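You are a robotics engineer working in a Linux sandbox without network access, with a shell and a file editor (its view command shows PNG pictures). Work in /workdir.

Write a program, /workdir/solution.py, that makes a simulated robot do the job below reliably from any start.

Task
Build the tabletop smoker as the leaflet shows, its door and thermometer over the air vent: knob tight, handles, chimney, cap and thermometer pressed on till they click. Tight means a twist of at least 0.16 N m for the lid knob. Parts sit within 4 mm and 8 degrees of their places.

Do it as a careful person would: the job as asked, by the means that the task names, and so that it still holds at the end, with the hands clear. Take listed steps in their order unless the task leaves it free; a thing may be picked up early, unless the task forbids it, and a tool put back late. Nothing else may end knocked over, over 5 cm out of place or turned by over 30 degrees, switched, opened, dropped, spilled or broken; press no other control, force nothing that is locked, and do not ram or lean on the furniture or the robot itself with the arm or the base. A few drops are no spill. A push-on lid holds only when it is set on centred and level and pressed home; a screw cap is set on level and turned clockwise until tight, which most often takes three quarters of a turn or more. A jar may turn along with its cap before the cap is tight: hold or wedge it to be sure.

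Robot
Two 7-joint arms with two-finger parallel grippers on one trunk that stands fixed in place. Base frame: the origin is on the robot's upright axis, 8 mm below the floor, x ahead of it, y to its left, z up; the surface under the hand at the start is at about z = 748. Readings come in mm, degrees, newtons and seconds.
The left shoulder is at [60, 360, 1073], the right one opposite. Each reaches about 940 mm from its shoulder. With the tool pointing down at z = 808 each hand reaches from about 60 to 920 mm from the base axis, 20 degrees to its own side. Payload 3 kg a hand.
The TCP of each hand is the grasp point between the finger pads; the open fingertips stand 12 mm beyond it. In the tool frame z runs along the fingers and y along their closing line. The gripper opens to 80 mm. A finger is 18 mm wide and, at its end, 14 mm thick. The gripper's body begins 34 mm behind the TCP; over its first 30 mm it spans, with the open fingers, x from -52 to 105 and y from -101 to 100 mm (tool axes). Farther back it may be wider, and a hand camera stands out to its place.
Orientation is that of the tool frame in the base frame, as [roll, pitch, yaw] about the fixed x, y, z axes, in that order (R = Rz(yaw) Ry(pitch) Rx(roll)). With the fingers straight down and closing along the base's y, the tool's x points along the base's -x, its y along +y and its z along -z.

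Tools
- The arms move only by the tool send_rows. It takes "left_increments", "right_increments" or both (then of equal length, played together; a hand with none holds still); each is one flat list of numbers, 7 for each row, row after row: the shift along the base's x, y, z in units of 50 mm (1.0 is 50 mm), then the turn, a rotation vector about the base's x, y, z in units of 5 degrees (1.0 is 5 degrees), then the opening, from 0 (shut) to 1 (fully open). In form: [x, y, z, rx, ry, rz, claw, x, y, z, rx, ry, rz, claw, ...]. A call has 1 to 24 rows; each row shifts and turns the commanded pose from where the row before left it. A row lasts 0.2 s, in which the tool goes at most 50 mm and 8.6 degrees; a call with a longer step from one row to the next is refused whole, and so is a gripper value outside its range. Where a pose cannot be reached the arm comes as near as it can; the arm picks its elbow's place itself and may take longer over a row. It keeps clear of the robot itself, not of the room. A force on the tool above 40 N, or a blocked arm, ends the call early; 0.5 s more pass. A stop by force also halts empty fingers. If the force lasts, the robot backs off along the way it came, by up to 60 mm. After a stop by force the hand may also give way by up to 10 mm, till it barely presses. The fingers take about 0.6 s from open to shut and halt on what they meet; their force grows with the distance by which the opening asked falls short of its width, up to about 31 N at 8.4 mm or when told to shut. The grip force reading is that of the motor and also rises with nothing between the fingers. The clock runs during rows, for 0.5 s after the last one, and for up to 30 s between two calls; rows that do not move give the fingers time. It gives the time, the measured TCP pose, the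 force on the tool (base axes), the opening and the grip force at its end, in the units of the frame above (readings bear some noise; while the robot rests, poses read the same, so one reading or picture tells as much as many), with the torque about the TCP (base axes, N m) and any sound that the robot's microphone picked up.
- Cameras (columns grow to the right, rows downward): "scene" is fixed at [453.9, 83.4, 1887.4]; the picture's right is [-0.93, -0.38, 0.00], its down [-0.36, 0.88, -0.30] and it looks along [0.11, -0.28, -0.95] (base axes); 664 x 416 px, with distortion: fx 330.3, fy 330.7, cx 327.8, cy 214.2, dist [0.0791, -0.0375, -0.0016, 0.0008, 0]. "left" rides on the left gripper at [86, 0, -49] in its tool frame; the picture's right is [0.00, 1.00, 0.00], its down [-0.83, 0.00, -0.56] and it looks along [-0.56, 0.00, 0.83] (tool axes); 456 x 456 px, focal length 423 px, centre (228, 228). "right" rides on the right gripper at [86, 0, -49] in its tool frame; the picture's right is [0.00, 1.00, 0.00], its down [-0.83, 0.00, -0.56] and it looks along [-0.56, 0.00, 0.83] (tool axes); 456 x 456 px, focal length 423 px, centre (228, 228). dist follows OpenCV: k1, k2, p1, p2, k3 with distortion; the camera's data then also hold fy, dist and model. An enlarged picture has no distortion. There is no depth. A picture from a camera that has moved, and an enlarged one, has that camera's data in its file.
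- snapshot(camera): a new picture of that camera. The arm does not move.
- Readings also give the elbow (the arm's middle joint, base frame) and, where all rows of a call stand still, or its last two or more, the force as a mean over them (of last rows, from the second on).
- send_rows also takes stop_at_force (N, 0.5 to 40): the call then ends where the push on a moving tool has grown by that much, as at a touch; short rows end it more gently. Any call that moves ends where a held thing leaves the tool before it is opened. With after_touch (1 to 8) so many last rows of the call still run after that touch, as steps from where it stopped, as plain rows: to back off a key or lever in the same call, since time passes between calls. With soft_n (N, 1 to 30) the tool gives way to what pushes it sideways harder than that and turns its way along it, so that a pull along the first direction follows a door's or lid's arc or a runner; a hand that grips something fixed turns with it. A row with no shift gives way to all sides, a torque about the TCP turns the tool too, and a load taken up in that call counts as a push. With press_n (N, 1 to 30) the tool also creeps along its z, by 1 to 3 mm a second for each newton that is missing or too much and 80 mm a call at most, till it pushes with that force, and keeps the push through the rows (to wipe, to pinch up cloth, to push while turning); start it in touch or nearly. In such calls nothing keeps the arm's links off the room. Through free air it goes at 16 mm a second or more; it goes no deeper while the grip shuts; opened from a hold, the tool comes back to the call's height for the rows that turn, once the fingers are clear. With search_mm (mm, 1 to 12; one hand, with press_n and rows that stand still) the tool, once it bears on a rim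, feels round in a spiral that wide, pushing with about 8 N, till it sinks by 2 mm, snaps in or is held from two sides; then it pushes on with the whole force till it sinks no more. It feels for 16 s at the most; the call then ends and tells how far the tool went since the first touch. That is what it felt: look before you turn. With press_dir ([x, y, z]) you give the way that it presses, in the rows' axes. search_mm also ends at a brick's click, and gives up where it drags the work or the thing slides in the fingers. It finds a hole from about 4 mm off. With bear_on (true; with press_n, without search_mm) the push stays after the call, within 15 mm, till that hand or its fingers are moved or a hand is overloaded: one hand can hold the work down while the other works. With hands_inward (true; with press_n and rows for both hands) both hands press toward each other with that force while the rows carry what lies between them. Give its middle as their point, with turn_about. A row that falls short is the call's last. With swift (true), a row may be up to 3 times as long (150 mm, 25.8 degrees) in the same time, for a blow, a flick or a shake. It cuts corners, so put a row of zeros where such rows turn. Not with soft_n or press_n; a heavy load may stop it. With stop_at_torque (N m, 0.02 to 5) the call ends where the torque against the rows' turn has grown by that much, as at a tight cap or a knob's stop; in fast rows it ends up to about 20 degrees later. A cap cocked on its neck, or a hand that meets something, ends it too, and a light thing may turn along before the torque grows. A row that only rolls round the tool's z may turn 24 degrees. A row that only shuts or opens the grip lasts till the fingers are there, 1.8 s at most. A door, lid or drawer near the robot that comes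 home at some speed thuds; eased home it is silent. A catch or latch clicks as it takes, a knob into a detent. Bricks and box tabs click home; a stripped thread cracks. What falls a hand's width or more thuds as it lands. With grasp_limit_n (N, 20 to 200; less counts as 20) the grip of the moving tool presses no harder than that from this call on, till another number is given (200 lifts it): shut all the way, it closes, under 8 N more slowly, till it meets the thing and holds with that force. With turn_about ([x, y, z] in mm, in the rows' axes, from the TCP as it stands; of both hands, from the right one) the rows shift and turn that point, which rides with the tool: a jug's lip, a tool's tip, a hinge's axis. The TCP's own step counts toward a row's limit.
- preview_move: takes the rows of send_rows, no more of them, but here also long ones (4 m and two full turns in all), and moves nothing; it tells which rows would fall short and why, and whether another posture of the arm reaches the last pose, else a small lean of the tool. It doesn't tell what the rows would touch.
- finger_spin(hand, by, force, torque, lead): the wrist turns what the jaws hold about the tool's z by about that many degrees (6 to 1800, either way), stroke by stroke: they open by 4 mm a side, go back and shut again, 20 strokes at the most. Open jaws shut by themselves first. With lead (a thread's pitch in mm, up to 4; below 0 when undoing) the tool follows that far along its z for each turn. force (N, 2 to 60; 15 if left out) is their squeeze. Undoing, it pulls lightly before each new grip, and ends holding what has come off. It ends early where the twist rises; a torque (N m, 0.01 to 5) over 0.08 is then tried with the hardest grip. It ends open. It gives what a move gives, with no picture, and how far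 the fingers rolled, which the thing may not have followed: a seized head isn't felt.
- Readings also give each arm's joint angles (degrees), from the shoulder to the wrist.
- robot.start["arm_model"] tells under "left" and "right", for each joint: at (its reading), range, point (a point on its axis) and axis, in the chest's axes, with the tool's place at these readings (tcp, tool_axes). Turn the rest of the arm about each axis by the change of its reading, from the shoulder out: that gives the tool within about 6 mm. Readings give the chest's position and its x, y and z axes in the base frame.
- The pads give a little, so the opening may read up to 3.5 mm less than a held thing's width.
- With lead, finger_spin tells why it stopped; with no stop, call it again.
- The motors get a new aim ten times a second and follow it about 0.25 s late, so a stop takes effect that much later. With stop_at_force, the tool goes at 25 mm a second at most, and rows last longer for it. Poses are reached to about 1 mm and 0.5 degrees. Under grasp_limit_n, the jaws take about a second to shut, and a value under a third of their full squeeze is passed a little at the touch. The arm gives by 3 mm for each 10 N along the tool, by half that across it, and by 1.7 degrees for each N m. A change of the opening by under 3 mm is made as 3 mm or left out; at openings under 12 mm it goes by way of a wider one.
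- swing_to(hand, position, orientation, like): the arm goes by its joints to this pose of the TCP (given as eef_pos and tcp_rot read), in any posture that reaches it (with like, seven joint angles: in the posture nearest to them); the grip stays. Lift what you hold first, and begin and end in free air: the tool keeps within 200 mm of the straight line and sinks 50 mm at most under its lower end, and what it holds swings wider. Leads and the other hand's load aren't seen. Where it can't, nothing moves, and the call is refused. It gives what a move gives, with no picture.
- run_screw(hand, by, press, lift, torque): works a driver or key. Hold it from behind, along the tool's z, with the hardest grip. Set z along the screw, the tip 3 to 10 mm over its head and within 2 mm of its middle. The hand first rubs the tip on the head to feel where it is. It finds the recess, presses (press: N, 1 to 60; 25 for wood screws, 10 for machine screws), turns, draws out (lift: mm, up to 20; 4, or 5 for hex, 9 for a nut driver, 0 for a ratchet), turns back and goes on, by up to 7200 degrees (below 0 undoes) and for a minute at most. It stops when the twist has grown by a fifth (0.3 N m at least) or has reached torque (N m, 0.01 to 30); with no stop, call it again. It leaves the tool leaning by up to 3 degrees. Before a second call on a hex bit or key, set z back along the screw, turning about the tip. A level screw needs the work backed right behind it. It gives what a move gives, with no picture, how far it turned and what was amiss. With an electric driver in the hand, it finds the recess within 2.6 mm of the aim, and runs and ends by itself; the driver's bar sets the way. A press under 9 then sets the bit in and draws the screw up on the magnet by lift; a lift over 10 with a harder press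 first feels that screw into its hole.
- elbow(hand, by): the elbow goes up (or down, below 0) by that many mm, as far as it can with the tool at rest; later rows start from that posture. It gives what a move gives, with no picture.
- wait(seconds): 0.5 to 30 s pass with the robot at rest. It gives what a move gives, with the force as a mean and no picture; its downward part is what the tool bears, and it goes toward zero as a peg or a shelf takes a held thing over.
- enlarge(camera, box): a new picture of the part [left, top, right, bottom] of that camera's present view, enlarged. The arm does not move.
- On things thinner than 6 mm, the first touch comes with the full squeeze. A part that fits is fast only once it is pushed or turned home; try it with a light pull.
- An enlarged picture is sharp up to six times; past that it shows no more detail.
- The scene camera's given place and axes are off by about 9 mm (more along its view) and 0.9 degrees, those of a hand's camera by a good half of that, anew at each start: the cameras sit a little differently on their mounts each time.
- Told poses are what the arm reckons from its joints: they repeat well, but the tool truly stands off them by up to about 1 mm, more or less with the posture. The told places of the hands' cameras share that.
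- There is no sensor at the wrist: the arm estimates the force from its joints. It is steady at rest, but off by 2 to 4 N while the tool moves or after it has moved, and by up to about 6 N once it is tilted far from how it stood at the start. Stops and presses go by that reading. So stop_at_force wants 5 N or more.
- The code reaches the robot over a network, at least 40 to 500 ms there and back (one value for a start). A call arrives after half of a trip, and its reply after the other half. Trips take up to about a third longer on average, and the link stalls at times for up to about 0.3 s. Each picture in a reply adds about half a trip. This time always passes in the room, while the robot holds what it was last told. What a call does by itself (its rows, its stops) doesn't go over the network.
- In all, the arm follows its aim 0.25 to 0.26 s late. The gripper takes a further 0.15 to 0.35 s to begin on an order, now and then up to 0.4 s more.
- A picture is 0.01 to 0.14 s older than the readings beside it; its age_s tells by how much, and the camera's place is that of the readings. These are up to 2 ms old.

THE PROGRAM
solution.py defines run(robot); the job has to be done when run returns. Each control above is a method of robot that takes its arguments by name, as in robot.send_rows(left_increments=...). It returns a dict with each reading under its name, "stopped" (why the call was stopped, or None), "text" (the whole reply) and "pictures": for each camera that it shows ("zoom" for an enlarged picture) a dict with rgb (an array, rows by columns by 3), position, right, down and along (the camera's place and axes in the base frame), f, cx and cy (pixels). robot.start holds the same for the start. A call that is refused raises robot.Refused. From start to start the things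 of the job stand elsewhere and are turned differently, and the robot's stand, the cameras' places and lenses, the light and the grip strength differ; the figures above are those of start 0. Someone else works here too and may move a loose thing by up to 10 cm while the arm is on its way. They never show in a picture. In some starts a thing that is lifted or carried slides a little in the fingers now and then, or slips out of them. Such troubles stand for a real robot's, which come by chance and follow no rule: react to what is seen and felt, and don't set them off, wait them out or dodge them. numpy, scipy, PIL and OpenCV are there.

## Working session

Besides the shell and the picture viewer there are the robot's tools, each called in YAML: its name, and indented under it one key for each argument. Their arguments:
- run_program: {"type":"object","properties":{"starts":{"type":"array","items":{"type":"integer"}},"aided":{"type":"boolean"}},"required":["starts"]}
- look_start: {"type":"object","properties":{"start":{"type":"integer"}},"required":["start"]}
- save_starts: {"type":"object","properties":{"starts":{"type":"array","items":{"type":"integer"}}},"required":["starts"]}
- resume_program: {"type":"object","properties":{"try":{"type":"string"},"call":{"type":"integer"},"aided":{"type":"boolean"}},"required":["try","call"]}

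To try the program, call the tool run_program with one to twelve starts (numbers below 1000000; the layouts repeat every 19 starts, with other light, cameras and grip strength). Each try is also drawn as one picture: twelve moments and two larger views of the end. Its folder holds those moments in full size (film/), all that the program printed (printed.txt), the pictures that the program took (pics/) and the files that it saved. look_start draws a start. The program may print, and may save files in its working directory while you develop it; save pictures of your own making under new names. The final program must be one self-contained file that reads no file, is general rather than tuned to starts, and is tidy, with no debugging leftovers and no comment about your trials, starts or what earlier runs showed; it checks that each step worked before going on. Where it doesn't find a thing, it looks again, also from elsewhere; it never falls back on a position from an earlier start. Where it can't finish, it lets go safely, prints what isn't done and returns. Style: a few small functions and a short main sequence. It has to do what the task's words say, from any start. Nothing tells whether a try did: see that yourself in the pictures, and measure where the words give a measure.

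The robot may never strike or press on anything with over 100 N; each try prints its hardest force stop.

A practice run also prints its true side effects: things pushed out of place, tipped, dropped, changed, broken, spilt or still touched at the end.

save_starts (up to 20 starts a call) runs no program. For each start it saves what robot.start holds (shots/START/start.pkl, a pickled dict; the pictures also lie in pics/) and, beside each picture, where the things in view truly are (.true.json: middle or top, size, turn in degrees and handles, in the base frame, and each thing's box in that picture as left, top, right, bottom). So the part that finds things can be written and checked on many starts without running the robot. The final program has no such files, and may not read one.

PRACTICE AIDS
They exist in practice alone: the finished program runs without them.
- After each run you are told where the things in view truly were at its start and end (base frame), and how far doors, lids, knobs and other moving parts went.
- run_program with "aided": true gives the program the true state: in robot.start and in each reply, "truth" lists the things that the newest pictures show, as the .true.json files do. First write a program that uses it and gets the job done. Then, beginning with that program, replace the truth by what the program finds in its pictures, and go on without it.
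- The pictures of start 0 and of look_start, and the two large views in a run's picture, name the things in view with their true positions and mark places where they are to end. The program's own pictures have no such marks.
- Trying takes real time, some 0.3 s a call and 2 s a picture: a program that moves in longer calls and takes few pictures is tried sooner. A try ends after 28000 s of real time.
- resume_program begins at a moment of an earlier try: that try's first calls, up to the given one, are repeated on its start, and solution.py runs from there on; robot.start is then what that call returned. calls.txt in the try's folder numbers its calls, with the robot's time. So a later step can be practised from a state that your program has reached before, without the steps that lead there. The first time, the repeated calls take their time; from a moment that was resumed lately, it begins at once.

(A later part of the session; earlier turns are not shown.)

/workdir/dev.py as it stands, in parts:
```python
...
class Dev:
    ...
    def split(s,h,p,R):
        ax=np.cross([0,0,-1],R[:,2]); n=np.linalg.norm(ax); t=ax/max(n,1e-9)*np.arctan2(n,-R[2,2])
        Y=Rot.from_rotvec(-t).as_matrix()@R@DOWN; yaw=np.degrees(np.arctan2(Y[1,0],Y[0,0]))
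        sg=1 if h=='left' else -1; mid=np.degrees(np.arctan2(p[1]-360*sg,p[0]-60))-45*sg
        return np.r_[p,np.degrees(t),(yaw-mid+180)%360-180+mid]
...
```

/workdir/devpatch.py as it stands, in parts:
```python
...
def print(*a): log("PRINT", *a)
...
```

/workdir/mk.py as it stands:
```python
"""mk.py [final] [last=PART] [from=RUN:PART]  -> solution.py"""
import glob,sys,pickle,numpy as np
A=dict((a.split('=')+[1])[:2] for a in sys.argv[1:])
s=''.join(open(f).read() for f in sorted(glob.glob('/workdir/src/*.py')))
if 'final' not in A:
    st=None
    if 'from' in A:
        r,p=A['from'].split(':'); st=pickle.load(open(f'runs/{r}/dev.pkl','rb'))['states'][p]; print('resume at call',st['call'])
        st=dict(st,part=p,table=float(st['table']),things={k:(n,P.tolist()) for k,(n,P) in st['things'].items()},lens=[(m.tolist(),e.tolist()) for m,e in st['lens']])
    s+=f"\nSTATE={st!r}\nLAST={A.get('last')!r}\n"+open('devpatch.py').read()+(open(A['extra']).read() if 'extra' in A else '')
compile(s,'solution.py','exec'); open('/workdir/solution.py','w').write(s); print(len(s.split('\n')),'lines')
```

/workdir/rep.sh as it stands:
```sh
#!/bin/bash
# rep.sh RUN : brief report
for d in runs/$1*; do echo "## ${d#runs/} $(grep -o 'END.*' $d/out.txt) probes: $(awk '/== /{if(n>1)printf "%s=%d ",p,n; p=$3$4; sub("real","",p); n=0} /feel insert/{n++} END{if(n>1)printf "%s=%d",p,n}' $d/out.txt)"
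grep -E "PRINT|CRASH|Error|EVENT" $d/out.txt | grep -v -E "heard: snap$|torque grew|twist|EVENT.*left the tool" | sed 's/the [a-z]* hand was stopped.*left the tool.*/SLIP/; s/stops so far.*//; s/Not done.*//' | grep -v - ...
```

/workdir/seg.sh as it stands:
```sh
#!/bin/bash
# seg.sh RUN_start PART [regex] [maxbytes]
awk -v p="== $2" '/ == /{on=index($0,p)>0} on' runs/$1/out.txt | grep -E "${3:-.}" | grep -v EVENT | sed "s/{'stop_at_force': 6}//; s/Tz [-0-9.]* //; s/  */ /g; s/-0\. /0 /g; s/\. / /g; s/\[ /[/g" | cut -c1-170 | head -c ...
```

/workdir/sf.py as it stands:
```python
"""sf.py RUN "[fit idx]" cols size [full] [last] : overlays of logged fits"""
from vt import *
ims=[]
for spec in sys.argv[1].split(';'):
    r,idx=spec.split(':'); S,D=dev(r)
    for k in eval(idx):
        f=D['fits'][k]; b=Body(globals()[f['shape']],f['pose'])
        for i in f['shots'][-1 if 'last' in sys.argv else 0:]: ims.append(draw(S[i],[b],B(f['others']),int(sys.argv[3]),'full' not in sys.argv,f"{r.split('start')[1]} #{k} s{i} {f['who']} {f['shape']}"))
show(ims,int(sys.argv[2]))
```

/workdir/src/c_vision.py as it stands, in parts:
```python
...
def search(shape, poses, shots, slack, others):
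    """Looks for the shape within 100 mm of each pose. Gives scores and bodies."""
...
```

```bash
cd /workdir && cat kn.sh; grep -m3 "turn_knob" runs/031_start104/out.txt | cut -c1-200; for d in runs/02[569]_* runs/03*; do echo -n "${d#runs/}: "; grep -E "^[0-9]+\|[0-9]+ +turn_knob" $d/out.txt | python3 -c "
import sys,re
L=[(float(re.findall(r'-?\d+\.?\d*',l.split('turn_knob')[1].replace('float64',''))[0]),'True' in l) for l in sys.stdin]
import itertools
print(' '.join(f'{c:.0f}' for c,(a,t) in zip(itertools.accumulate(a for a,t in L),L) if t))"; done | sed 's/_start/ /' | head -c 3000
```

```text
#!/bin/bash
# kn.sh RUN: last torque readings of the knob strokes
for d in runs/$1*; do echo -n "${d#runs/}: "; grep -E "turn_knob (l|r) \{'stop_at_torque|turn_knob/stay . \{'press_n': 20|turn_knob \(" $d/out.txt | sed -E "s/.*stay .*Tz ([-0-9.]+) .*/[\1]/; s/.*Tz ([-0-9.]+) .*/\1/; s/.*turn_knob \((-?[0-9]+), (.).*/=\1\2 |/" | tr '\n' ' ' | sed 's/0\././g' | tail -c ${2:-190}; echo; done
1168|594    . tighten/turn_knob/stay l {'press_n': 20, 'bear_on': True} [ 696.   137.8 1033.4] F [-6.1  2.9 18.7] Tz -0.01 w 28.8
1173|595 EVENT fit_part/tighten/turn_knob stopped in row 18 (left hand): the torque grew by the amount asked
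1173|595    . fit_part/tighten/turn_knob l {'stop_at_torque': 0.35, 'press_n': 20, 'bear_on': True} [ 697.3  137.8 1032.9] F [-1.1 -0.3  0.3] Tz 0.16 w 28.8 stopped in row 18 (left hand): the torque g
025 22: 443 981 1442 1447 1452
025 23: 
025 24: 1427 1447 1450
025 29: 1437 1468 1477 1488
025 30: 1450 1461 1468
025 34: 1426 1444 1457
025 35: 1444 1454 1457
025 36: 1434 1447 1466
026 21: 1447 1458 1469
026 25: 1430 1456 1465 1472
026 26: 1449 1456 1467
026 28: 291 445 1512 1536 1539
026 31: 1456 1466 1474
026 32: 
026 37: 1419 1432 1433
026 42: 77 226 544 1434 1438 1441
029 1007: 1433 1436 1444
029 1015: 388 1441 1450 1457
029 1018: 
029 2027: 374 1431 1436 1437
029 2033: 
029 27: 1435 1449 1466
029 32: 
029 33: 1444 1445 1447
030 1018: 1435 1450 1465
030 2033: 1429 1437 1451
030 32: 1447 1469 1471
030 38: 1141 1464 1482 1484
030 39: 1450 1451 1462
030 40: 1437 1447 1452
030 43: 1433 1437 1441
030 45: 1430 1457 1461 1470
031 100: 1414 1441 1442 1443
031 101: 1445 1449 1454
031 102: 1442 1447 1455
031 103: 527 877 1316 1441 1445 1456
031 104: 49 621 1437 1448 1465
031 105: 867 1440 1444 1450
031 106: 1254 1446 1457 1460
031 107: 355 1424 1445 1461
```

```bash
cd /workdir && export OMP_NUM_THREADS=1 OPENBLAS_NUM_THREADS=1 && cp -r src src_032 && python3 mk.py
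```

```text
1653 lines
```

run_program:
  starts: [108,109,110,111,112,113,114,115]

```text
start 108: the program ran to its end; ended at 1755 s after 849 calls; force stops 0; side effects: none; picture: runs/032_start108/film.png
truly, at the start (base frame, mm): fire bowl middle [682.0, -268.0, 782.0], turned -90.0 degrees; charcoal basket middle [634.0, -89.0, 753.0], turned -81.0 degrees; hickory chunk middle [509.0, -93.0, 750.0], turned -107.0 degrees; smoker barrel middle [865.0, -109.0, 798.0], turned -101.0 degrees; fire door middle [379.0, -416.0, 776.0], turned -121.0 degrees; water pan middle [359.0, -692.0, 764.0], turned -103.0 degrees; cooking grate middle [668.0, 134.0, 745.0], turned -103.0 degrees; smoker lid middle [578.0, -492.0, 767.0], turned -113.0 degrees; side handle middle [548.0, -634.0, 755.0], turned -83.0 degrees; side handle middle [554.0, -684.0, 755.0], turned -83.0 degrees; lid knob middle [570.0, -755.0, 749.0], turned 70.0 degrees; chimney middle [449.0, -303.0, 772.0], turned -121.0 degrees; chimney cap middle [419.0, -352.0, 756.0], turned -121.0 degrees; lid thermometer middle [480.0, -252.0, 768.0], turned -121.0 degrees; parts stand middle [426.0, -342.0, 755.0], turned -121.0 degrees; skin spout middle [858.0, 257.0, 782.0], turned 55.0 degrees
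truly, at the end (base frame, mm): fire bowl middle [683.0, -268.0, 782.0], turned -90.0 degrees; smoker barrel middle [674.0, -266.0, 886.0], turned -90.0 degrees; fire door middle [582.0, -266.0, 878.0], turned 90.0 degrees; cooking grate middle [680.0, -266.0, 945.0], turned -90.0 degrees; smoker lid middle [679.0, -266.0, 979.0], turned -91.0 degrees; side handle middle [680.0, -153.0, 929.0], turned -91.0 degrees; side handle middle [679.0, -379.0, 929.0], turned -90.0 degrees; lid knob middle [679.0, -266.0, 1017.0], turned 116.0 degrees; chimney middle [724.0, -268.0, 1030.0], turned -122.0 degrees; chimney cap middle [724.0, -268.0, 1064.0], turned -106.0 degrees; lid thermometer middle [633.0, -265.0, 999.0], turned -77.0 degrees

start 109: the program ran to its end; ended at 1705 s after 842 calls; force stops 0; side effects: none; picture: runs/032_start109/film.png
truly, at the start (base frame, mm): fire bowl middle [682.0, -287.0, 783.0], turned -118.0 degrees; charcoal basket middle [688.0, -65.0, 754.0], turned -129.0 degrees; hickory chunk middle [553.0, -140.0, 751.0], turned -91.0 degrees; smoker barrel middle [899.0, -136.0, 799.0], turned -94.0 degrees; fire door middle [406.0, -392.0, 777.0], turned -118.0 degrees; water pan middle [381.0, -555.0, 765.0], turned -104.0 degrees; cooking grate middle [732.0, 122.0, 746.0], turned -108.0 degrees; smoker lid middle [589.0, -493.0, 768.0], turned -113.0 degrees; side handle middle [580.0, -693.0, 755.0], turned -117.0 degrees; side handle middle [557.0, -738.0, 755.0], turned -117.0 degrees; lid knob middle [466.0, -701.0, 750.0], turned 28.0 degrees; chimney middle [470.0, -276.0, 773.0], turned -118.0 degrees; chimney cap middle [443.0, -326.0, 757.0], turned -118.0 degrees; lid thermometer middle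 [498.0, -223.0, 769.0], turned -118.0 degrees; parts stand middle [448.0, -316.0, 756.0], turned -118.0 degrees; handle rest middle [569.0, -716.0, 743.0], turned -117.0 degrees
truly, at the end (base frame, mm): fire bowl middle [683.0, -287.0, 783.0], turned -118.0 degrees; smoker barrel middle [675.0, -282.0, 887.0], turned -118.0 degrees; fire door middle [595.0, -239.0, 879.0], turned -118.0 degrees; smoker lid middle [680.0, -284.0, 980.0], turned -118.0 degrees; side handle middle [734.0, -185.0, 930.0], turned -117.0 degrees; side handle middle [626.0, -384.0, 930.0], turned -119.0 degrees; lid knob middle [680.0, -284.0, 1018.0], turned 75.0 degrees; chimney middle [719.0, -306.0, 1031.0], turned -134.0 degrees; chimney cap middle [719.0, -306.0, 1065.0], turned -118.0 degrees; lid thermometer middle [639.0, -262.0, 999.0], turned -83.0 degrees

start 110: the program ran to its end; ended at 1753 s after 838 calls; force stops 0; side effects: none; picture: runs/032_start110/film.png
truly, at the start (base frame, mm): fire bowl middle [789.0, -62.0, 782.0], turned -113.0 degrees; charcoal basket middle [704.0, 129.0, 753.0], turned -93.0 degrees; hickory chunk middle [597.0, 52.0, 750.0], turned -142.0 degrees; smoker barrel middle [899.0, 168.0, 798.0], turned -113.0 degrees; fire door middle [516.0, -207.0, 776.0], turned -115.0 degrees; water pan middle [491.0, -366.0, 764.0], turned -159.0 degrees; cooking grate middle [821.0, 336.0, 745.0], turned -101.0 degrees; smoker lid middle [716.0, -276.0, 767.0], turned -113.0 degrees; side handle middle [718.0, -438.0, 755.0], turned -112.0 degrees; side handle middle [699.0, -484.0, 755.0], turned -112.0 degrees; lid knob middle [534.0, -506.0, 749.0], turned 126.0 degrees; chimney middle [574.0, -88.0, 772.0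], turned -115.0 degrees; chimney cap middle [550.0, -139.0, 756.0], turned -115.0 degrees; lid thermometer middle [600.0, -33.0, 768.0], turned -115.0 degrees; handle rest middle [709.0, -461.0, 742.0], turned -112.0 degrees; parts stand middle [555.0, -128.0, 755.0], turned -115.0 degrees
truly, at the end (base frame, mm): fire bowl middle [789.0, -62.0, 782.0], turned -113.0 degrees; smoker barrel middle [782.0, -57.0, 886.0], turned -113.0 degrees; fire door middle [698.0, -22.0, 879.0], turned -113.0 degrees; water pan middle [788.0, -60.0, 891.0], turned -180.0 degrees; cooking grate middle [788.0, -59.0, 945.0], turned -113.0 degrees; smoker lid middle [786.0, -59.0, 979.0], turned -110.0 degrees; side handle middle [831.0, 44.0, 929.0], turned -112.0 degrees; side handle middle [742.0, -164.0, 929.0], turned -113.0 degrees; lid knob middle [786.0, -59.0, 1018.0], turned 152.0 degrees; chimney middle [828.0, -74.0, 1031.0], turned -170.0 degrees; chimney cap middle [828.0, -74.0, 1065.0], turned -167.0 degrees; lid thermometer middle [743.0, -44.0, 999.0], turned -96.0 degrees

start 111: the program ran to its end; ended at 1852 s after 825 calls; force stops 0; side effects: none; picture: runs/032_start111/film.png
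truly, at the start (base frame, mm): fire bowl middle [738.0, 48.0, 782.0], turned -81.0 degrees; charcoal basket middle [569.0, 216.0, 753.0], turned -66.0 degrees; hickory chunk middle [487.0, 135.0, 750.0], turned 52.0 degrees; smoker barrel middle [840.0, 236.0, 798.0], turned -59.0 degrees; fire door middle [579.0, -201.0, 776.0], turned -81.0 degrees; water pan middle [643.0, -409.0, 764.0], turned 64.0 degrees; cooking grate middle [535.0, 406.0, 745.0], turned -71.0 degrees; smoker lid middle [789.0, -172.0, 767.0], turned -81.0 degrees; side handle middle [829.0, -350.0, 755.0], turned -56.0 degrees; side handle middle [857.0, -391.0, 755.0], turned -56.0 degrees; lid knob middle [901.0, -300.0, 749.0], turned -120.0 degrees; chimney middle [561.0, -70.0, 772.0], turned -81.0 degrees; chimney cap middle [569.0, -126.0, 756.0], turned -81.0 degrees; lid thermometer middle [553.0, -10.0, 768.0], turned -81.0 degrees; parts stand middle [568.0, -114.0, 755.0], turned -81.0 degrees; handle rest middle [843.0, -371.0, 742.0], turned -56.0 degrees
truly, at the end (base frame, mm): fire bowl middle [739.0, 48.0, 782.0], turned -81.0 degrees; smoker barrel middle [730.0, 47.0, 886.0], turned -81.0 degrees; fire door middle [640.0, 33.0, 879.0], turned -81.0 degrees; smoker lid middle [735.0, 47.0, 979.0], turned -81.0 degrees; side handle middle [717.0, 160.0, 929.0], turned -83.0 degrees; side handle middle [753.0, -63.0, 929.0], turned -81.0 degrees; lid knob middle [735.0, 47.0, 1018.0], turned -49.0 degrees; chimney middle [780.0, 54.0, 1031.0], turned -111.0 degrees; chimney cap middle [780.0, 54.0, 1065.0], turned -83.0 degrees; lid thermometer middle [690.0, 40.0, 999.0], turned -66.0 degrees; hopper middle [484.0, 606.0, 769.0], turned -81.0 degrees

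start 112: the program ran to its end; ended at 1588 s after 837 calls; force stops 0; side effects: none; picture: runs/032_start112/film.png
truly, at the start (base frame, mm): fire bowl middle [766.0, 57.0, 791.0], turned -71.0 degrees; charcoal basket middle [519.0, 151.0, 762.0], turned -76.0 degrees; hickory chunk middle [503.0, 31.0, 759.0], turned -69.0 degrees; smoker barrel middle [678.0, 277.0, 807.0], turned -76.0 degrees; fire door middle [613.0, -208.0, 785.0], turned -80.0 degrees; water pan middle [667.0, -487.0, 773.0], turned -68.0 degrees; cooking grate middle [493.0, 366.0, 754.0], turned -66.0 degrees; smoker lid middle [749.0, -195.0, 776.0], turned -48.0 degrees; side handle middle [918.0, -347.0, 763.0], turned -90.0 degrees; side handle middle [917.0, -397.0, 763.0], turned -90.0 degrees; lid knob middle [840.0, -461.0, 758.0], turned -37.0 degrees; chimney middle [592.0, -77.0, 781.0], turned -80.0 degrees; chimney cap middle [601.0, -133.0, 765.0], turned -80.0 degrees; lid thermometer middle [582.0, -17.0, 777.0], turned -80.0 degrees; parts stand middle [599.0, -121.0, 764.0], turned -80.0 degrees
truly, at the end (base frame, mm): fire bowl middle [766.0, 57.0, 791.0], turned -71.0 degrees; smoker barrel middle [757.0, 54.0, 895.0], turned -70.0 degrees; fire door middle [670.0, 24.0, 887.0], turned -70.0 degrees; smoker lid middle [761.0, 56.0, 988.0], turned -71.0 degrees; side handle middle [724.0, 163.0, 938.0], turned -70.0 degrees; side handle middle [800.0, -50.0, 938.0], turned -71.0 degrees; lid knob middle [761.0, 56.0, 1026.0], turned -33.0 degrees; chimney middle [803.0, 71.0, 1039.0], turned -85.0 degrees; chimney cap middle [803.0, 71.0, 1073.0], turned -71.0 degrees; lid thermometer middle [717.0, 41.0, 1007.0], turned -117.0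 degrees; hopper middle [425.0, 561.0, 778.0], turned -76.0 degrees; skin spout middle [570.0, 578.0, 791.0], turned 92.0 degrees

start 113: the program ran to its end; ended at 2511 s after 1158 calls; force stops 0; side effects: none; picture: runs/032_start113/film.png
truly, at the start (base frame, mm): fire bowl middle [741.0, 10.0, 791.0], turned -76.0 degrees; charcoal basket middle [556.0, 118.0, 762.0], turned -57.0 degrees; hickory chunk middle [538.0, 27.0, 759.0], turned -76.0 degrees; smoker barrel middle [782.0, 305.0, 807.0], turned -63.0 degrees; fire door middle [606.0, -253.0, 785.0], turned -76.0 degrees; water pan middle [706.0, -467.0, 773.0], turned 97.0 degrees; cooking grate middle [504.0, 348.0, 754.0], turned -66.0 degrees; smoker lid middle [803.0, -218.0, 776.0], turned -64.0 degrees; side handle middle [923.0, -372.0, 764.0], turned -94.0 degrees; side handle middle [920.0, -421.0, 764.0], turned -94.0 degrees; lid knob middle [859.0, -314.0, 758.0], turned -84.0 degrees; chimney middle [575.0, -124.0, 781.0], turned -76.0 degrees; chimney cap middle [589.0, -179.0, 765.0], turned -76.0 degrees; lid thermometer middle [561.0, -65.0, 777.0], turned -76.0 degrees; parts stand middle [586.0, -167.0, 764.0], turned -76.0 degrees
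truly, at the end (base frame, mm): fire bowl middle [741.0, 10.0, 791.0], turned -76.0 degrees; smoker barrel middle [733.0, 10.0, 895.0], turned -76.0 degrees; fire door middle [645.0, -13.0, 887.0], turned -76.0 degrees; smoker lid middle [738.0, 13.0, 988.0], turned -76.0 degrees; side handle middle [711.0, 121.0, 938.0], turned -76.0 degrees; side handle middle [766.0, -98.0, 938.0], turned -75.0 degrees; lid knob middle [738.0, 13.0, 1026.0], turned 150.0 degrees; chimney middle [782.0, 24.0, 1039.0], turned -106.0 degrees; chimney cap middle [782.0, 24.0, 1074.0], turned -84.0 degrees; lid thermometer middle [694.0, 1.0, 1007.0], turned -59.0 degrees; hopper middle [434.0, 542.0, 778.0], turned -76.0 degrees; cone screen middle [550.0, 677.0, 792.0], turned 77.0 degrees

start 114: the program ran to its end; ended at 1541 s after 841 calls; force stops 0; side effects: none; picture: runs/032_start114/film.png
truly, at the start (base frame, mm): fire bowl middle [650.0, -298.0, 786.0], turned -119.0 degrees; charcoal basket middle [643.0, -78.0, 757.0], turned -129.0 degrees; hickory chunk middle [516.0, -114.0, 754.0], turned -111.0 degrees; smoker barrel middle [901.0, -166.0, 802.0], turned -144.0 degrees; fire door middle [372.0, -399.0, 780.0], turned -119.0 degrees; water pan middle [337.0, -559.0, 768.0], turned -125.0 degrees; cooking grate middle [705.0, 111.0, 749.0], turned -109.0 degrees; smoker lid middle [553.0, -492.0, 771.0], turned -100.0 degrees; side handle middle [552.0, -691.0, 759.0], turned -99.0 degrees; side handle middle [544.0, -741.0, 759.0], turned -99.0 degrees; chimney middle [437.0, -284.0, 776.0], turned -119.0 degrees; chimney cap middle [410.0, -334.0, 760.0], turned -119.0 degrees; lid thermometer middle [467.0, -231.0, 772.0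], turned -119.0 degrees; parts stand middle [415.0, -323.0, 759.0], turned -119.0 degrees; hopper middle [785.0, 301.0, 773.0], turned -119.0 degrees; skin spout middle [905.0, 216.0, 786.0], turned 50.0 degrees
truly, at the end (base frame, mm): fire bowl middle [650.0, -297.0, 786.0], turned -119.0 degrees; smoker barrel middle [644.0, -293.0, 890.0], turned -119.0 degrees; fire door middle [565.0, -248.0, 882.0], turned -120.0 degrees; smoker lid middle [650.0, -294.0, 983.0], turned -118.0 degrees; side handle middle [704.0, -197.0, 933.0], turned -119.0 degrees; side handle middle [594.0, -394.0, 933.0], turned -119.0 degrees; lid knob middle [650.0, -294.0, 1021.0], turned -175.0 degrees; chimney middle [690.0, -315.0, 1034.0], turned -133.0 degrees; chimney cap middle [690.0, -315.0, 1068.0], turned -117.0 degrees; lid thermometer middle [609.0, -272.0, 1002.0], turned -103.0 degrees

start 115: the program ran to its end; ended at 1568 s after 838 calls; force stops 0; side effects: none; picture: runs/032_start115/film.png
truly, at the start (base frame, mm): fire bowl middle [725.0, 56.0, 788.0], turned -79.0 degrees; charcoal basket middle [524.0, 192.0, 760.0], turned -79.0 degrees; hickory chunk middle [523.0, 85.0, 757.0], turned -79.0 degrees; smoker barrel middle [689.0, 309.0, 805.0], turned -79.0 degrees; fire door middle [574.0, -198.0, 783.0], turned -79.0 degrees; water pan middle [648.0, -340.0, 771.0], turned -79.0 degrees; cooking grate middle [534.0, 417.0, 752.0], turned -55.0 degrees; smoker lid middle [783.0, -162.0, 774.0], turned -79.0 degrees; side handle middle [896.0, -315.0, 761.0], turned -104.0 degrees; side handle middle [884.0, -364.0, 761.0], turned -104.0 degrees; lid knob middle [831.0, -423.0, 756.0], turned 33.0 degrees; chimney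 middle [552.0, -68.0, 779.0], turned -79.0 degrees; chimney cap middle [562.0, -124.0, 763.0], turned -79.0 degrees; lid thermometer middle [541.0, -8.0, 775.0], turned -79.0 degrees; parts stand middle [560.0, -112.0, 762.0], turned -79.0 degrees; handle rest middle [890.0, -340.0, 749.0], turned -104.0 degrees
truly, at the end (base frame, mm): fire bowl middle [726.0, 56.0, 788.0], turned -79.0 degrees; smoker barrel middle [717.0, 55.0, 893.0], turned -80.0 degrees; fire door middle [627.0, 38.0, 885.0], turned -80.0 degrees; smoker lid middle [721.0, 56.0, 986.0], turned -76.0 degrees; side handle middle [702.0, 167.0, 935.0], turned -80.0 degrees; side handle middle [743.0, -55.0, 935.0], turned -79.0 degrees; lid knob middle [721.0, 56.0, 1024.0], turned 62.0 degrees; chimney middle [765.0, 66.0, 1037.0], turned -107.0 degrees; chimney cap middle [765.0, 66.0, 1071.0], turned -3.0 degrees; lid thermometer middle [677.0, 45.0, 1005.0], turned -61.0 degrees; hopper middle [452.0, 605.0, 776.0], turned -79.0 degrees
```

```bash
cd /workdir && ./rep.sh 032 200 14 | head -c 5000; cat > kt.sh <<'EOF'
#!/bin/bash
for d in runs/$1*; do echo -n "${d#runs/}: "; grep -E "^[0-9]+\|[0-9]+ +turn_knob" $d/out.txt | python3 -c "
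import sys,re
L=[(float(re.findall(r'-?\d+\.?\d*',l.split('turn_knob')[1].replace('float64',''))[0]),'True' in l) for l in sys.stdin]
import itertools
print(' '.join(f'{c:.0f}' for c,(a,t) in zip(itertools.accumulate(a for a,t in L),L) if t))"; done | sed 's/_start/ /'
EOF
chmod +x kt.sh; ./kt.sh 032
```

```text
## 032_start108 END real 3004 cpu 263 rss 433 probes: 
1750|848 PRINT The smoker is built.
## 032_start109 END real 2969 cpu 264 rss 412 probes: 
1698|840 PRINT The smoker is built.
## 032_start110 END real 3070 cpu 281 rss 420 probes: 
1744|835 PRINT The smoker is built.
## 032_start111 END real 3080 cpu 274 rss 422 probes: 
1844|823 PRINT The smoker is built.
## 032_start112 END real 2848 cpu 265 rss 434 probes: 
1581|835 PRINT The smoker is built.
## 032_start113 END real 3922 cpu 364 rss 575 probes: lid=3 
630|304 PRINT left handle: the left handle did not click
1264|594 PRINT lid: the lid does not sit right
1491|702 PRINT lid: the lid does not sit right
2504|1156 PRINT The smoker is built.
## 032_start114 END real 2994 cpu 268 rss 424 probes: 
1534|839 PRINT The smoker is built.
## 032_start115 END real 2874 cpu 284 rss 427 probes: 
1561|836 PRINT The smoker is built.
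032 108: 676 1431 1444 1467
032 109: 1437 1445 1463
032 110: 1462 1463 1477
032 111: 479 1427 1441 1445
032 112: 1255 1422 1447 1451 1454
032 113: 1435 1449 1451
032 114: 902 1025 1436 1448 1470
032 115: 208 762 1440 1444 1454
```

```bash
cd /workdir && ./seg.sh 032_start113 "left handle" "fit#|feel|HOLD|ANCHOR|choose|IN |PRINT|FOUND|press|is_seated" 5000; echo; echo ======; ./seg.sh 032_start113 "lid" "fit#|feel ins|HOLD|ANCHOR|choose|IN |PRINT|FOUND|is_seated" 5000
```

```text
503|242 is_seated False [88.4 -527.6 -173.5 0 0 -17.8]
503|242 choose_grasp right grip 1 tilt 24 lean 24/24 final True seated True j3 46.3
521|248 fit#32 locate BARREL [48] by [-0.1 0.3 -0.1 0 0 0.1] at [738.9 10 829.2 14 ] score [0.41]
528|251 fit#33 locate HANDLE [49] by [0.1 0.6 0 0 0 1.6] at [924.3 -370.9 748 -2.3] score [0.3]
537|253  reach/feel/follow r [878.3 -369.2 807.9] F [1.9 2 1.4] w 27.6
537|253 feel reach off [0.4 -0.1 -0.9]
541|258 fit#34 locate HANDLE [49, 50] by [-0.2 1.7 0.4 4.2 0.2 -0.4] at [924.1 -369.3 748.5 -2.7] score [0.31, 0.3]
548|262  reach/feel/follow r [892.1 -369.6 776.7] F [1.2 0.8 0.9] w 27.6
548|262 feel reach off [0.1 0.3 -0.6]
568|269  reach/feel/follow r [681.3 111.2 1001.3] F [0.1 1.1 0.9] w 15.3
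568|269 feel reach off [0.8 -0.6 -0.7]
576|278 fit#35 host BARREL [48, 51, 53] by [-0.2 -0.1 0.3 0 0 0.1] at [738.7 9.9 829.5 14.1] score [0.4, 0.44, 0.39]
576|278 fit#36 held HANDLE [51, 52] by [0.3 -1.1 1.4 -1.7 -0.8 0 ] at [712.1 118.3 974.1 13.6] score [0.24, 0.39]
576|278 ANCHOR [0.6 -0.1 0.9] angle -90
576|278 line_up HOLD left handle [0 -1.2 1.4 -1.9 -0.4 0 ]
584|282  reach/feel/follow r [680 111.8 967.9] F [0.3 1.4 1.4] w 15.3
584|282 feel reach off [-0.2 0 0.1]
588|285  insert/feel/follow r [680.5 112 951.5] F [1 0.6 7.2] w 15.3
588|285 feel insert off [0.3 0.2 3.7]
588|285 insert IN left handle [0.6 0 2 -0.3 -0.5 0 ]
590|286  holding/let_go/stay r {'press_n': 2} [680.7 112 951.9] F [1.6 1.1 2.2] w 15.3
601|291  reach/feel/follow r [708.9 119.4 997.8] F [0.8 0.5 -0.2] w 0.0
601|291 feel reach off [-0.1 0.7 -0.1]
610|295  push_on/feel/follow r [709.5 118.1 969.2] F [0.8 0.1 1.4] w 0.0 stopped in row 22
612|296  push_on/feel/follow r [708.6 118.1 969.1] F [1.8 -0.2 0.7] w 0.0 stopped in row 5 
612|296 feel push_on off [-0.4 -0.6 6.2]
614|297  push_on/press/stay r {'press_n': 12} [709 119.5 968.2] F [-1.3 -1.5 12.2] w 0.0
616|298  push_on/press/stay r {'press_n': 18} [708.8 120.8 967.7] F [-1.9 -0.3 18.4] w 0.0
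619|299  push_on/press/stay r {'press_n': 24} [708.9 121.1 967.6] F [-2 0.7 23.8] w 0.0
621|300  push_on/press/stay r {'press_n': 30} [709.3 122.1 967.1] F [-1.9 2.3 29.9] w 0.0
624|301  push_on/press/stay r {'press_n': 30} [709.3 122.1 967.1] F [-1.8 2.2 29.8] w 0.0
626|302  push_on/press/stay r {'press_n': 30} [709.4 122 967.1] F [-1.5 2.2 29.8] w 0.0
628|303  push_on/let_go/stay r {'press_n': 2} [708.9 118.4 969 ] F [0.3 0.9 4.2] w 0.0
630|304 PRINT left handle: the left handle did not click
764|369 review FOUND left handle [713.1 120.8 938.3] tilt 1
764|369 is_seated True [2.1 1.3 1.1 1.1 0 -0.2]
814|375  reach/feel/follow l [711.4 119.4 999.5] F [-2.1 1.4 1.3] w 0.0
814|375 feel reach off [0 0.1 1.3]
821|377  push_on/feel/follow l [711.1 118.7 966.7] F [-1.4 1.9 -0.1] w 0.0 stopped in row 24
821|377 feel push_on off [-0.3 -0.6 3.5]
823|378  push_on/press/stay l {'press_n': 12} [711.4 118.4 966.5] F [-5.8 3.6 13.2] w 0.0
826|379  push_on/press/stay l {'press_n': 18} [711.5 118.3 966.4] F [-7.2 4.2 18.2] w 0.0
828|380  push_on/press/stay l {'press_n': 24} [711.1 118.9 965.3] F [-8.4 5.3 23.8] w 0.0 heard: snap
830|381  push_on/let_go/stay l {'press_n': 2} [711.2 118.7 965.4] F [-1.6 1.7 2.3] w 0.0

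======
1158|540 is_seated False [7.2 -238.4 -211.2 0.3 -0.1 -167.8]
1158|540 choose_grasp right grip 11 tilt -6 lean 6/6 final True seated True j3 -7.3
1175|545 fit#58 locate BARREL [96] by [0.5 -0.1 0.6 0.1 -0.1 0 ] at [739.8 11.8 829.3 13.8] score [0.34]
1181|548 fit#59 locate LID [97] by [1 0.3 0.5 0.1 0 0.2] at [803.9 -217.6 741.7 -153.9] score [0.3]
1194|555 fit#60 locate LID [97, 98] by [-0.1 -0.3 0.5 0 0.1 -4.2] at [803.7 -217.9 742.3 -158.1] score [0.31, 0.27]
1233|577 fit#61 host BARREL [96, 99, 101] by [0 -0.1 -0.1 0 0 0 ] at [739.8 11.8 829.2 13.8] score [0.34, 0.0, 0.3]
1233|577 fit#62 held LID [99, 100] by [0.2 -0.1 -0.9 0 -1.1 0 ] at [739.9 11.3 972.9 13.9] score [0.19, 0.23]
1233|577 ANCHOR [0.7 -0.1 0.7] angle 90
1233|577 line_up HOLD lid [0.2 -0.1 -0.9 -0.3 -1.1 0 ]
1245|585 feel insert off [0.1 0 2.7]
1245|585 insert IN lid [0.2 0.2 0.7 0.1 -0.1 -0.2]
1262|592 fit#63 locate LID [102] by [0.1 -0.3 1.2 0 0 10.3] at [739.8 11.3 954.4 24.1] score [0.37]
1264|594 fit#64 locate BARREL [103] by [-0.1 -0.3 0 0 0 0.1] at [739.7 11.4 829.2 13.8] score [0.35]
1264|594 fit#65 locate LID [102] by [-0.3 0.1 0.6 -0.1 0.1 0 ] at [739.5 11 955 24.1] score [0.36]
1264|594 is_seated False [-0.2 -0.1 1.8 0 0.1 10.3]
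1264|594 PRINT lid: the lid does not sit right
1398|659 review FOUND lid [739.5 11.5 989 ] tilt 2
1398|659 is_seated False [0.7 -0.2 0.8 -1.1 -1.1 7.2]
1398|659 choose_grasp left grip 6 tilt 6 lean 7/6 final True seated True j3 16.4
1424|663 fit#66 locate BARREL [124] by [0 0.6 -0.4 -0.1 -0.1 0.1] at [739.7 12 828.8 13.9] score [0.35]
1431|666 fit#67 locate LID [125] by [-0.1 1.9 -0.1 0.1 0 -1.4] at [740.3 13 953.9 19.6] score [0.31]
1441|673 fit#68 locate LID [125, 126] by [0 0.1 -0.1 0.1 0.1 0.1] at [740.3 13.1 953.7 19.7] score [0.32, 0.13]
1463|686 fit#69 host BARREL [124, 127, 129] by [0.1 -0.1 -0.1 0 -0.1 -0.1] at [739.8 11.9 828.7 13.8] score [0.32, 0.0, 0.29]
1463|686 fit#70 held LID [127, 128] by [0.1 -0.9 -1.4 0.1 0.2 0.1] at [739.9 11.3 971.4 14 ] score [0.08, 0.26]
1463|686 ANCHOR [-0.5 0.2 -0.6] angle 120
1463|686 line_up HOLD lid [-0.1 -0.9 -1.4 0.1 0.2 0.1]
1474|694 feel insert off [-0.4 0.7 1.6]
1474|694 insert IN lid [-0.6 0.6 -0.4 -0.1 0.3 -0.3]
1488|700 fit#71 locate LID [130] by [0.2 -0.4 0.2 0 0 -4.4] at [739.5 11.4 952.9 9.4] score [0.32]
1491|702 fit#72 locate BARREL [131] by [-0.1 -0.1 0 0 -0.1 0 ] at [739.7 11.8 828.7 13.9] score [0.32]
1491|702 fit#73 locate LID [130] by [0.1 0 0.3 0 0 -0.1] at [739.4 11.3 953.2 9.4] score [0.34]
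1491|702 is_seated False [0.2 -0.4 0.5 0 0 -4.5]
1491|702 PRINT lid: the lid does not sit right
1625|767 review FOUND lid [738.7 10.8 988 ] tilt 0
1625|767 is_seated False [-0.8 -0.9 0.3 -0.5 0.5 -4.2]
1625|767 choose_grasp left grip 6 tilt 6 lean 6/6 final True seated True j3 0.4
1663|774 fit#74 locate BARREL [152] by [0.1 0 0 0 0 0 ] at [739.9 11.9 828.7 13.9] score [0.36]
1673|778 fit#75 locate LID [153] by [0.7 0.8 0.8 -0.1 0.1 4.3] at [739.3 11.4 953.8 13.9] score [0.35]
1686|785 fit#76 locate LID [153, 154] by [-0.1 0.2 -0.4 0.1 0 -0.2] at [739.2 11.5 953.4 13.7] score [0.36, 0.17]
1716|806 fit#77 host BARREL [152, 155, 157] by [0 0 0 0 0 -0.] at [739.9 11.9 828.7 13.9] score [0.32, 0.0, 0.26]
1716|806 fit#78 held LID [155, 156] by [0.1 -1.2 -0.1 0.5 0.4 -0.8] at [738.6 10.9 972.6 12.9] score [0.1, 0.24]
1716|806 ANCHOR [-0.8 0 -1.3] angle 120
1716|806 line_up HOLD lid [-0.2 -1.2 -0.1 0.6 0.3 -0.8]
1725|811 feel insert off [0 0.3 2 ]
1725|811 insert IN lid [-0.1 0.6 0 0.2 0.1 0.1]
1739|817 fit#79 locate LID [158] by [-0.3 1.4 0.4 0 0 -2.8] at [739 13.1 953 11.1] score [0.34]
1742|819 fit#80 locate BARREL [159] by [-0.1 -0.1 0.1 0.1 -0.1 -0.1] at [739.8 11.7 828.8 13.8] score [0.33]
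1742|819 fit#81 locate LID [158] by [0.1 0.6 0.3 0.1 0.2 0.1] at [738.8 13.3 953.4 11.1] score [0.34]
1742|819 is_seated True [0.4 2.1 0.6 0.1 0.1 -2.7]
```

```bash
cd /workdir && cat > pu.py <<'EOF'
import glob,re,sys,numpy as np
for d in sorted(sum((glob.glob(f'runs/{a}*') for a in sys.argv[1:]),[])):
    out=[];part=None;first=None
    for l in open(d+'/out.txt'):
        if ' == ' in l: part=l.split('== ')[1][:2]
        if 'EVENT' in l: 
            continue
        m=re.search(r" ([lr]) \{(.*?)\} \[(.*?)\] F \[(.*?)\]",l)
        if 'feel push_on' in l: first=last
        if m:
            last=np.array(m[3].split(),float)
            if 'snap' in l:
                f=re.search(r"'press_n': (\d+)",m[2]); 
                out.append(f"{part}:{m[1]}{f[1] if f else 'f'}"+(f"({np.linalg.norm((last-first)[:2]):.1f})" if 'push_on/press' in l else ''))
    print(d[5:].replace('_start',' '),*out)
EOF
python3 pu.py 025 026 029 03 | head -c 4000
```

```text
025 22 le:l12(0.4) ri:r24(1.3) ch:l18 ca:l18 th:r24
025 23
025 24 le:l18(0.3) ri:r12(0.4) ch:l24 ca:l18 th:l24
025 29 le:l18(0.3) ri:r12(0.3) ch:l24 ca:l18 th:r24
025 30 le:r12(0.2) ri:r30(0.4) ch:r24 ca:r18 th:r18(0.3)
025 34 le:l18(0.6) ri:r18(0.2) ch:r24 ca:r24 th:r24
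025 35 le:l18(0.4) ri:r12(0.2) ch:l24 ca:l18 th:r24
025 36 le:l12(0.1) ri:r24(1.3) ch:l24 ca:l24 th:l24
026 21 le:r18(1.5) ri:r18(1.3) ch:l24 ca:l24 th:r24
026 25 le:r18(0.4) ri:r12(0.4) ch:r24 ca:r18 th:r24
026 26 le:r12(0.4) ri:r18(1.2) ch:r24 ca:r18 th:r24
026 28 le:l18(0.5) ri:r18(0.4) ch:l18 ca:l18 th:r24
026 31 le:r18(0.0) ri:r12(0.1) ch:l18 ca:l12 th:r30(0.6)
026 32 le:l18(0.4) ri:l12(0.4)
026 37 le:r12(0.4) ri:r12(0.4) ch:l18 ca:l18 th:r24
026 42 le:l24(0.2) ri:r12(0.1) ch:l18 ca:l18 th:r24
029 1007 le:l18(0.4) ri:r18(0.2) ch:l24 ca:l18 th:l24(0.2)
029 1015 le:l24(0.4) ri:l12(1.2) ch:l24 ca:l24 th:l24
029 1018
029 2027 le:l12(0.2) ri:l18(1.2) ch:l18 ca:l18 th:l24
029 2033
029 27 le:l12(0.7) ri:l12(0.6) ch:l24 ca:l18 th:l18(0.1)
029 32 le:l18(0.2) ri:l12(0.6)
029 33 le:r18(0.9) ri:r18(0.4) ch:r24 ca:r18 th:r24
030 1018 le:r12(0.3) ri:r18(0.3) ch:r18 ca:r18 th:r24
030 2033 le:l18(0.3) ri:r18(0.5) ch:l24 ca:l24 th:l24
030 32 le:l18(0.2) ri:l12(0.2) ch:l24 ca:l24 th:l24
030 38 le:r18(1.4) ri:r24(0.2) ch:r24 ca:r24 th:r24
030 39 le:l24(0.5) ri:r12(0.5) ch:l24 ca:l18 th:r24
030 40 le:r18(1.4) ri:r12(0.3) ch:l18 ca:l24 th:r24
030 43 le:l18(0.3) ri:r18(0.6) ch:l18 ca:l24 th:l24
030 45 le:r12(0.3) ri:r24(0.3) ch:r24 ca:r18 th:r24
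031 100 le:l24(0.3) ri:r24(1.8) ch:l18 ca:l18 th:l24
031 101 le:r18(1.0) ri:r12(0.1) ch:r24 ca:r18 th:r24
031 102 le:r12(0.1) ri:r18(0.3) ch:r24 ca:r18 th:r24
031 103 le:l18(1.0) ri:l18(0.9) ch:l24 ca:l18 th:l24
031 104 le:l12(0.1) ri:r24(0.7) ch:l24 ca:l18 th:r24
031 105 le:l24(0.3) ri:r24(0.3) ch:l18 ca:l18 th:r24
031 106 le:r24(2.4) ri:r18(0.6) ch:r24 ca:r24 th:r24
031 107 le:r18(1.3) ri:r18(0.6) ch:l24 ca:l18 th:r24
032 108 le:r12(0.4) ri:r18(0.1) ch:r24 ca:r18 th:r24
032 109 le:r18(0.8) ri:r18(0.6) ch:r24 ca:r18 th:r24
032 110 le:l24(2.5) ri:r18(0.5) ch:r18 ca:r12 th:r24
032 111 le:l18(0.8) ri:r12(0.2) ch:l24 ca:l18 th:r24
032 112 le:l18(0.1) ri:r12(0.5) ch:l24 ca:l24 th:l24
032 113 le:l24(0.2) ri:r18(0.7) ch:l18 ca:l24 th:r24
032 114 le:r18(1.1) ri:r12(0.1) ch:r24 ca:r24 th:r24
032 115 le:l18(0.3) ri:r24(0.9) ch:l24 ca:l12 th:r24
```

```bash
cd /workdir && export OMP_NUM_THREADS=1 OPENBLAS_NUM_THREADS=1 && python3 sf.py "032_start113:[62,63,67,71,75,79]" 3 430 last; ./seg.sh 032_start113 knob "locate LID|turn_in" 900
```

```text
1757|823 fit#82 locate LID [160] by [0.2 -0.2 0.5 0 0 7.6] at [739.3 12.9 953.5 18.7] score [0.36]
1833|863 fit#87 locate LID [166] by [0 0.4 0.1 0 0 -3.6] at [739 12.8 953.7 14.9] score [0.34]
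2173|989 fit#90 locate LID [168] by [-0.9 -0.4 0 0 0 -1.2] at [738.8 12.9 953.7 13.8] score [0.34]
2173|989 fit#91 locate LID [168] by [-1.4 -0.1 0.8 0.1 0.1 0.2] at [737.5 12.8 954.5 -162 ] score [0.39]
2200|1001 fit#92 locate LID [169] by [-0.5 0.3 0.2 0.1 0.1 -0.9] at [737 13 954.7 -72.9] score [0.4]
2200|1001 fit#93 locate LID [169] by [-0.1 0 0.1 0 0 0.1] at [737 13.1 954.7 -72.8] score [0.4]
2227|1013 fit#94 locate LID [170] by [-0.1 1.6 0 0 0.1 -0.7] at [736.9 14.6 954.8 14.2] score [0.4]
2227|1013 fit#95 locate LID [170] by [-0.1 0 0 0 0.1 0 ] at [736.8 14.6 954.8 14.2] score [0.39]
```

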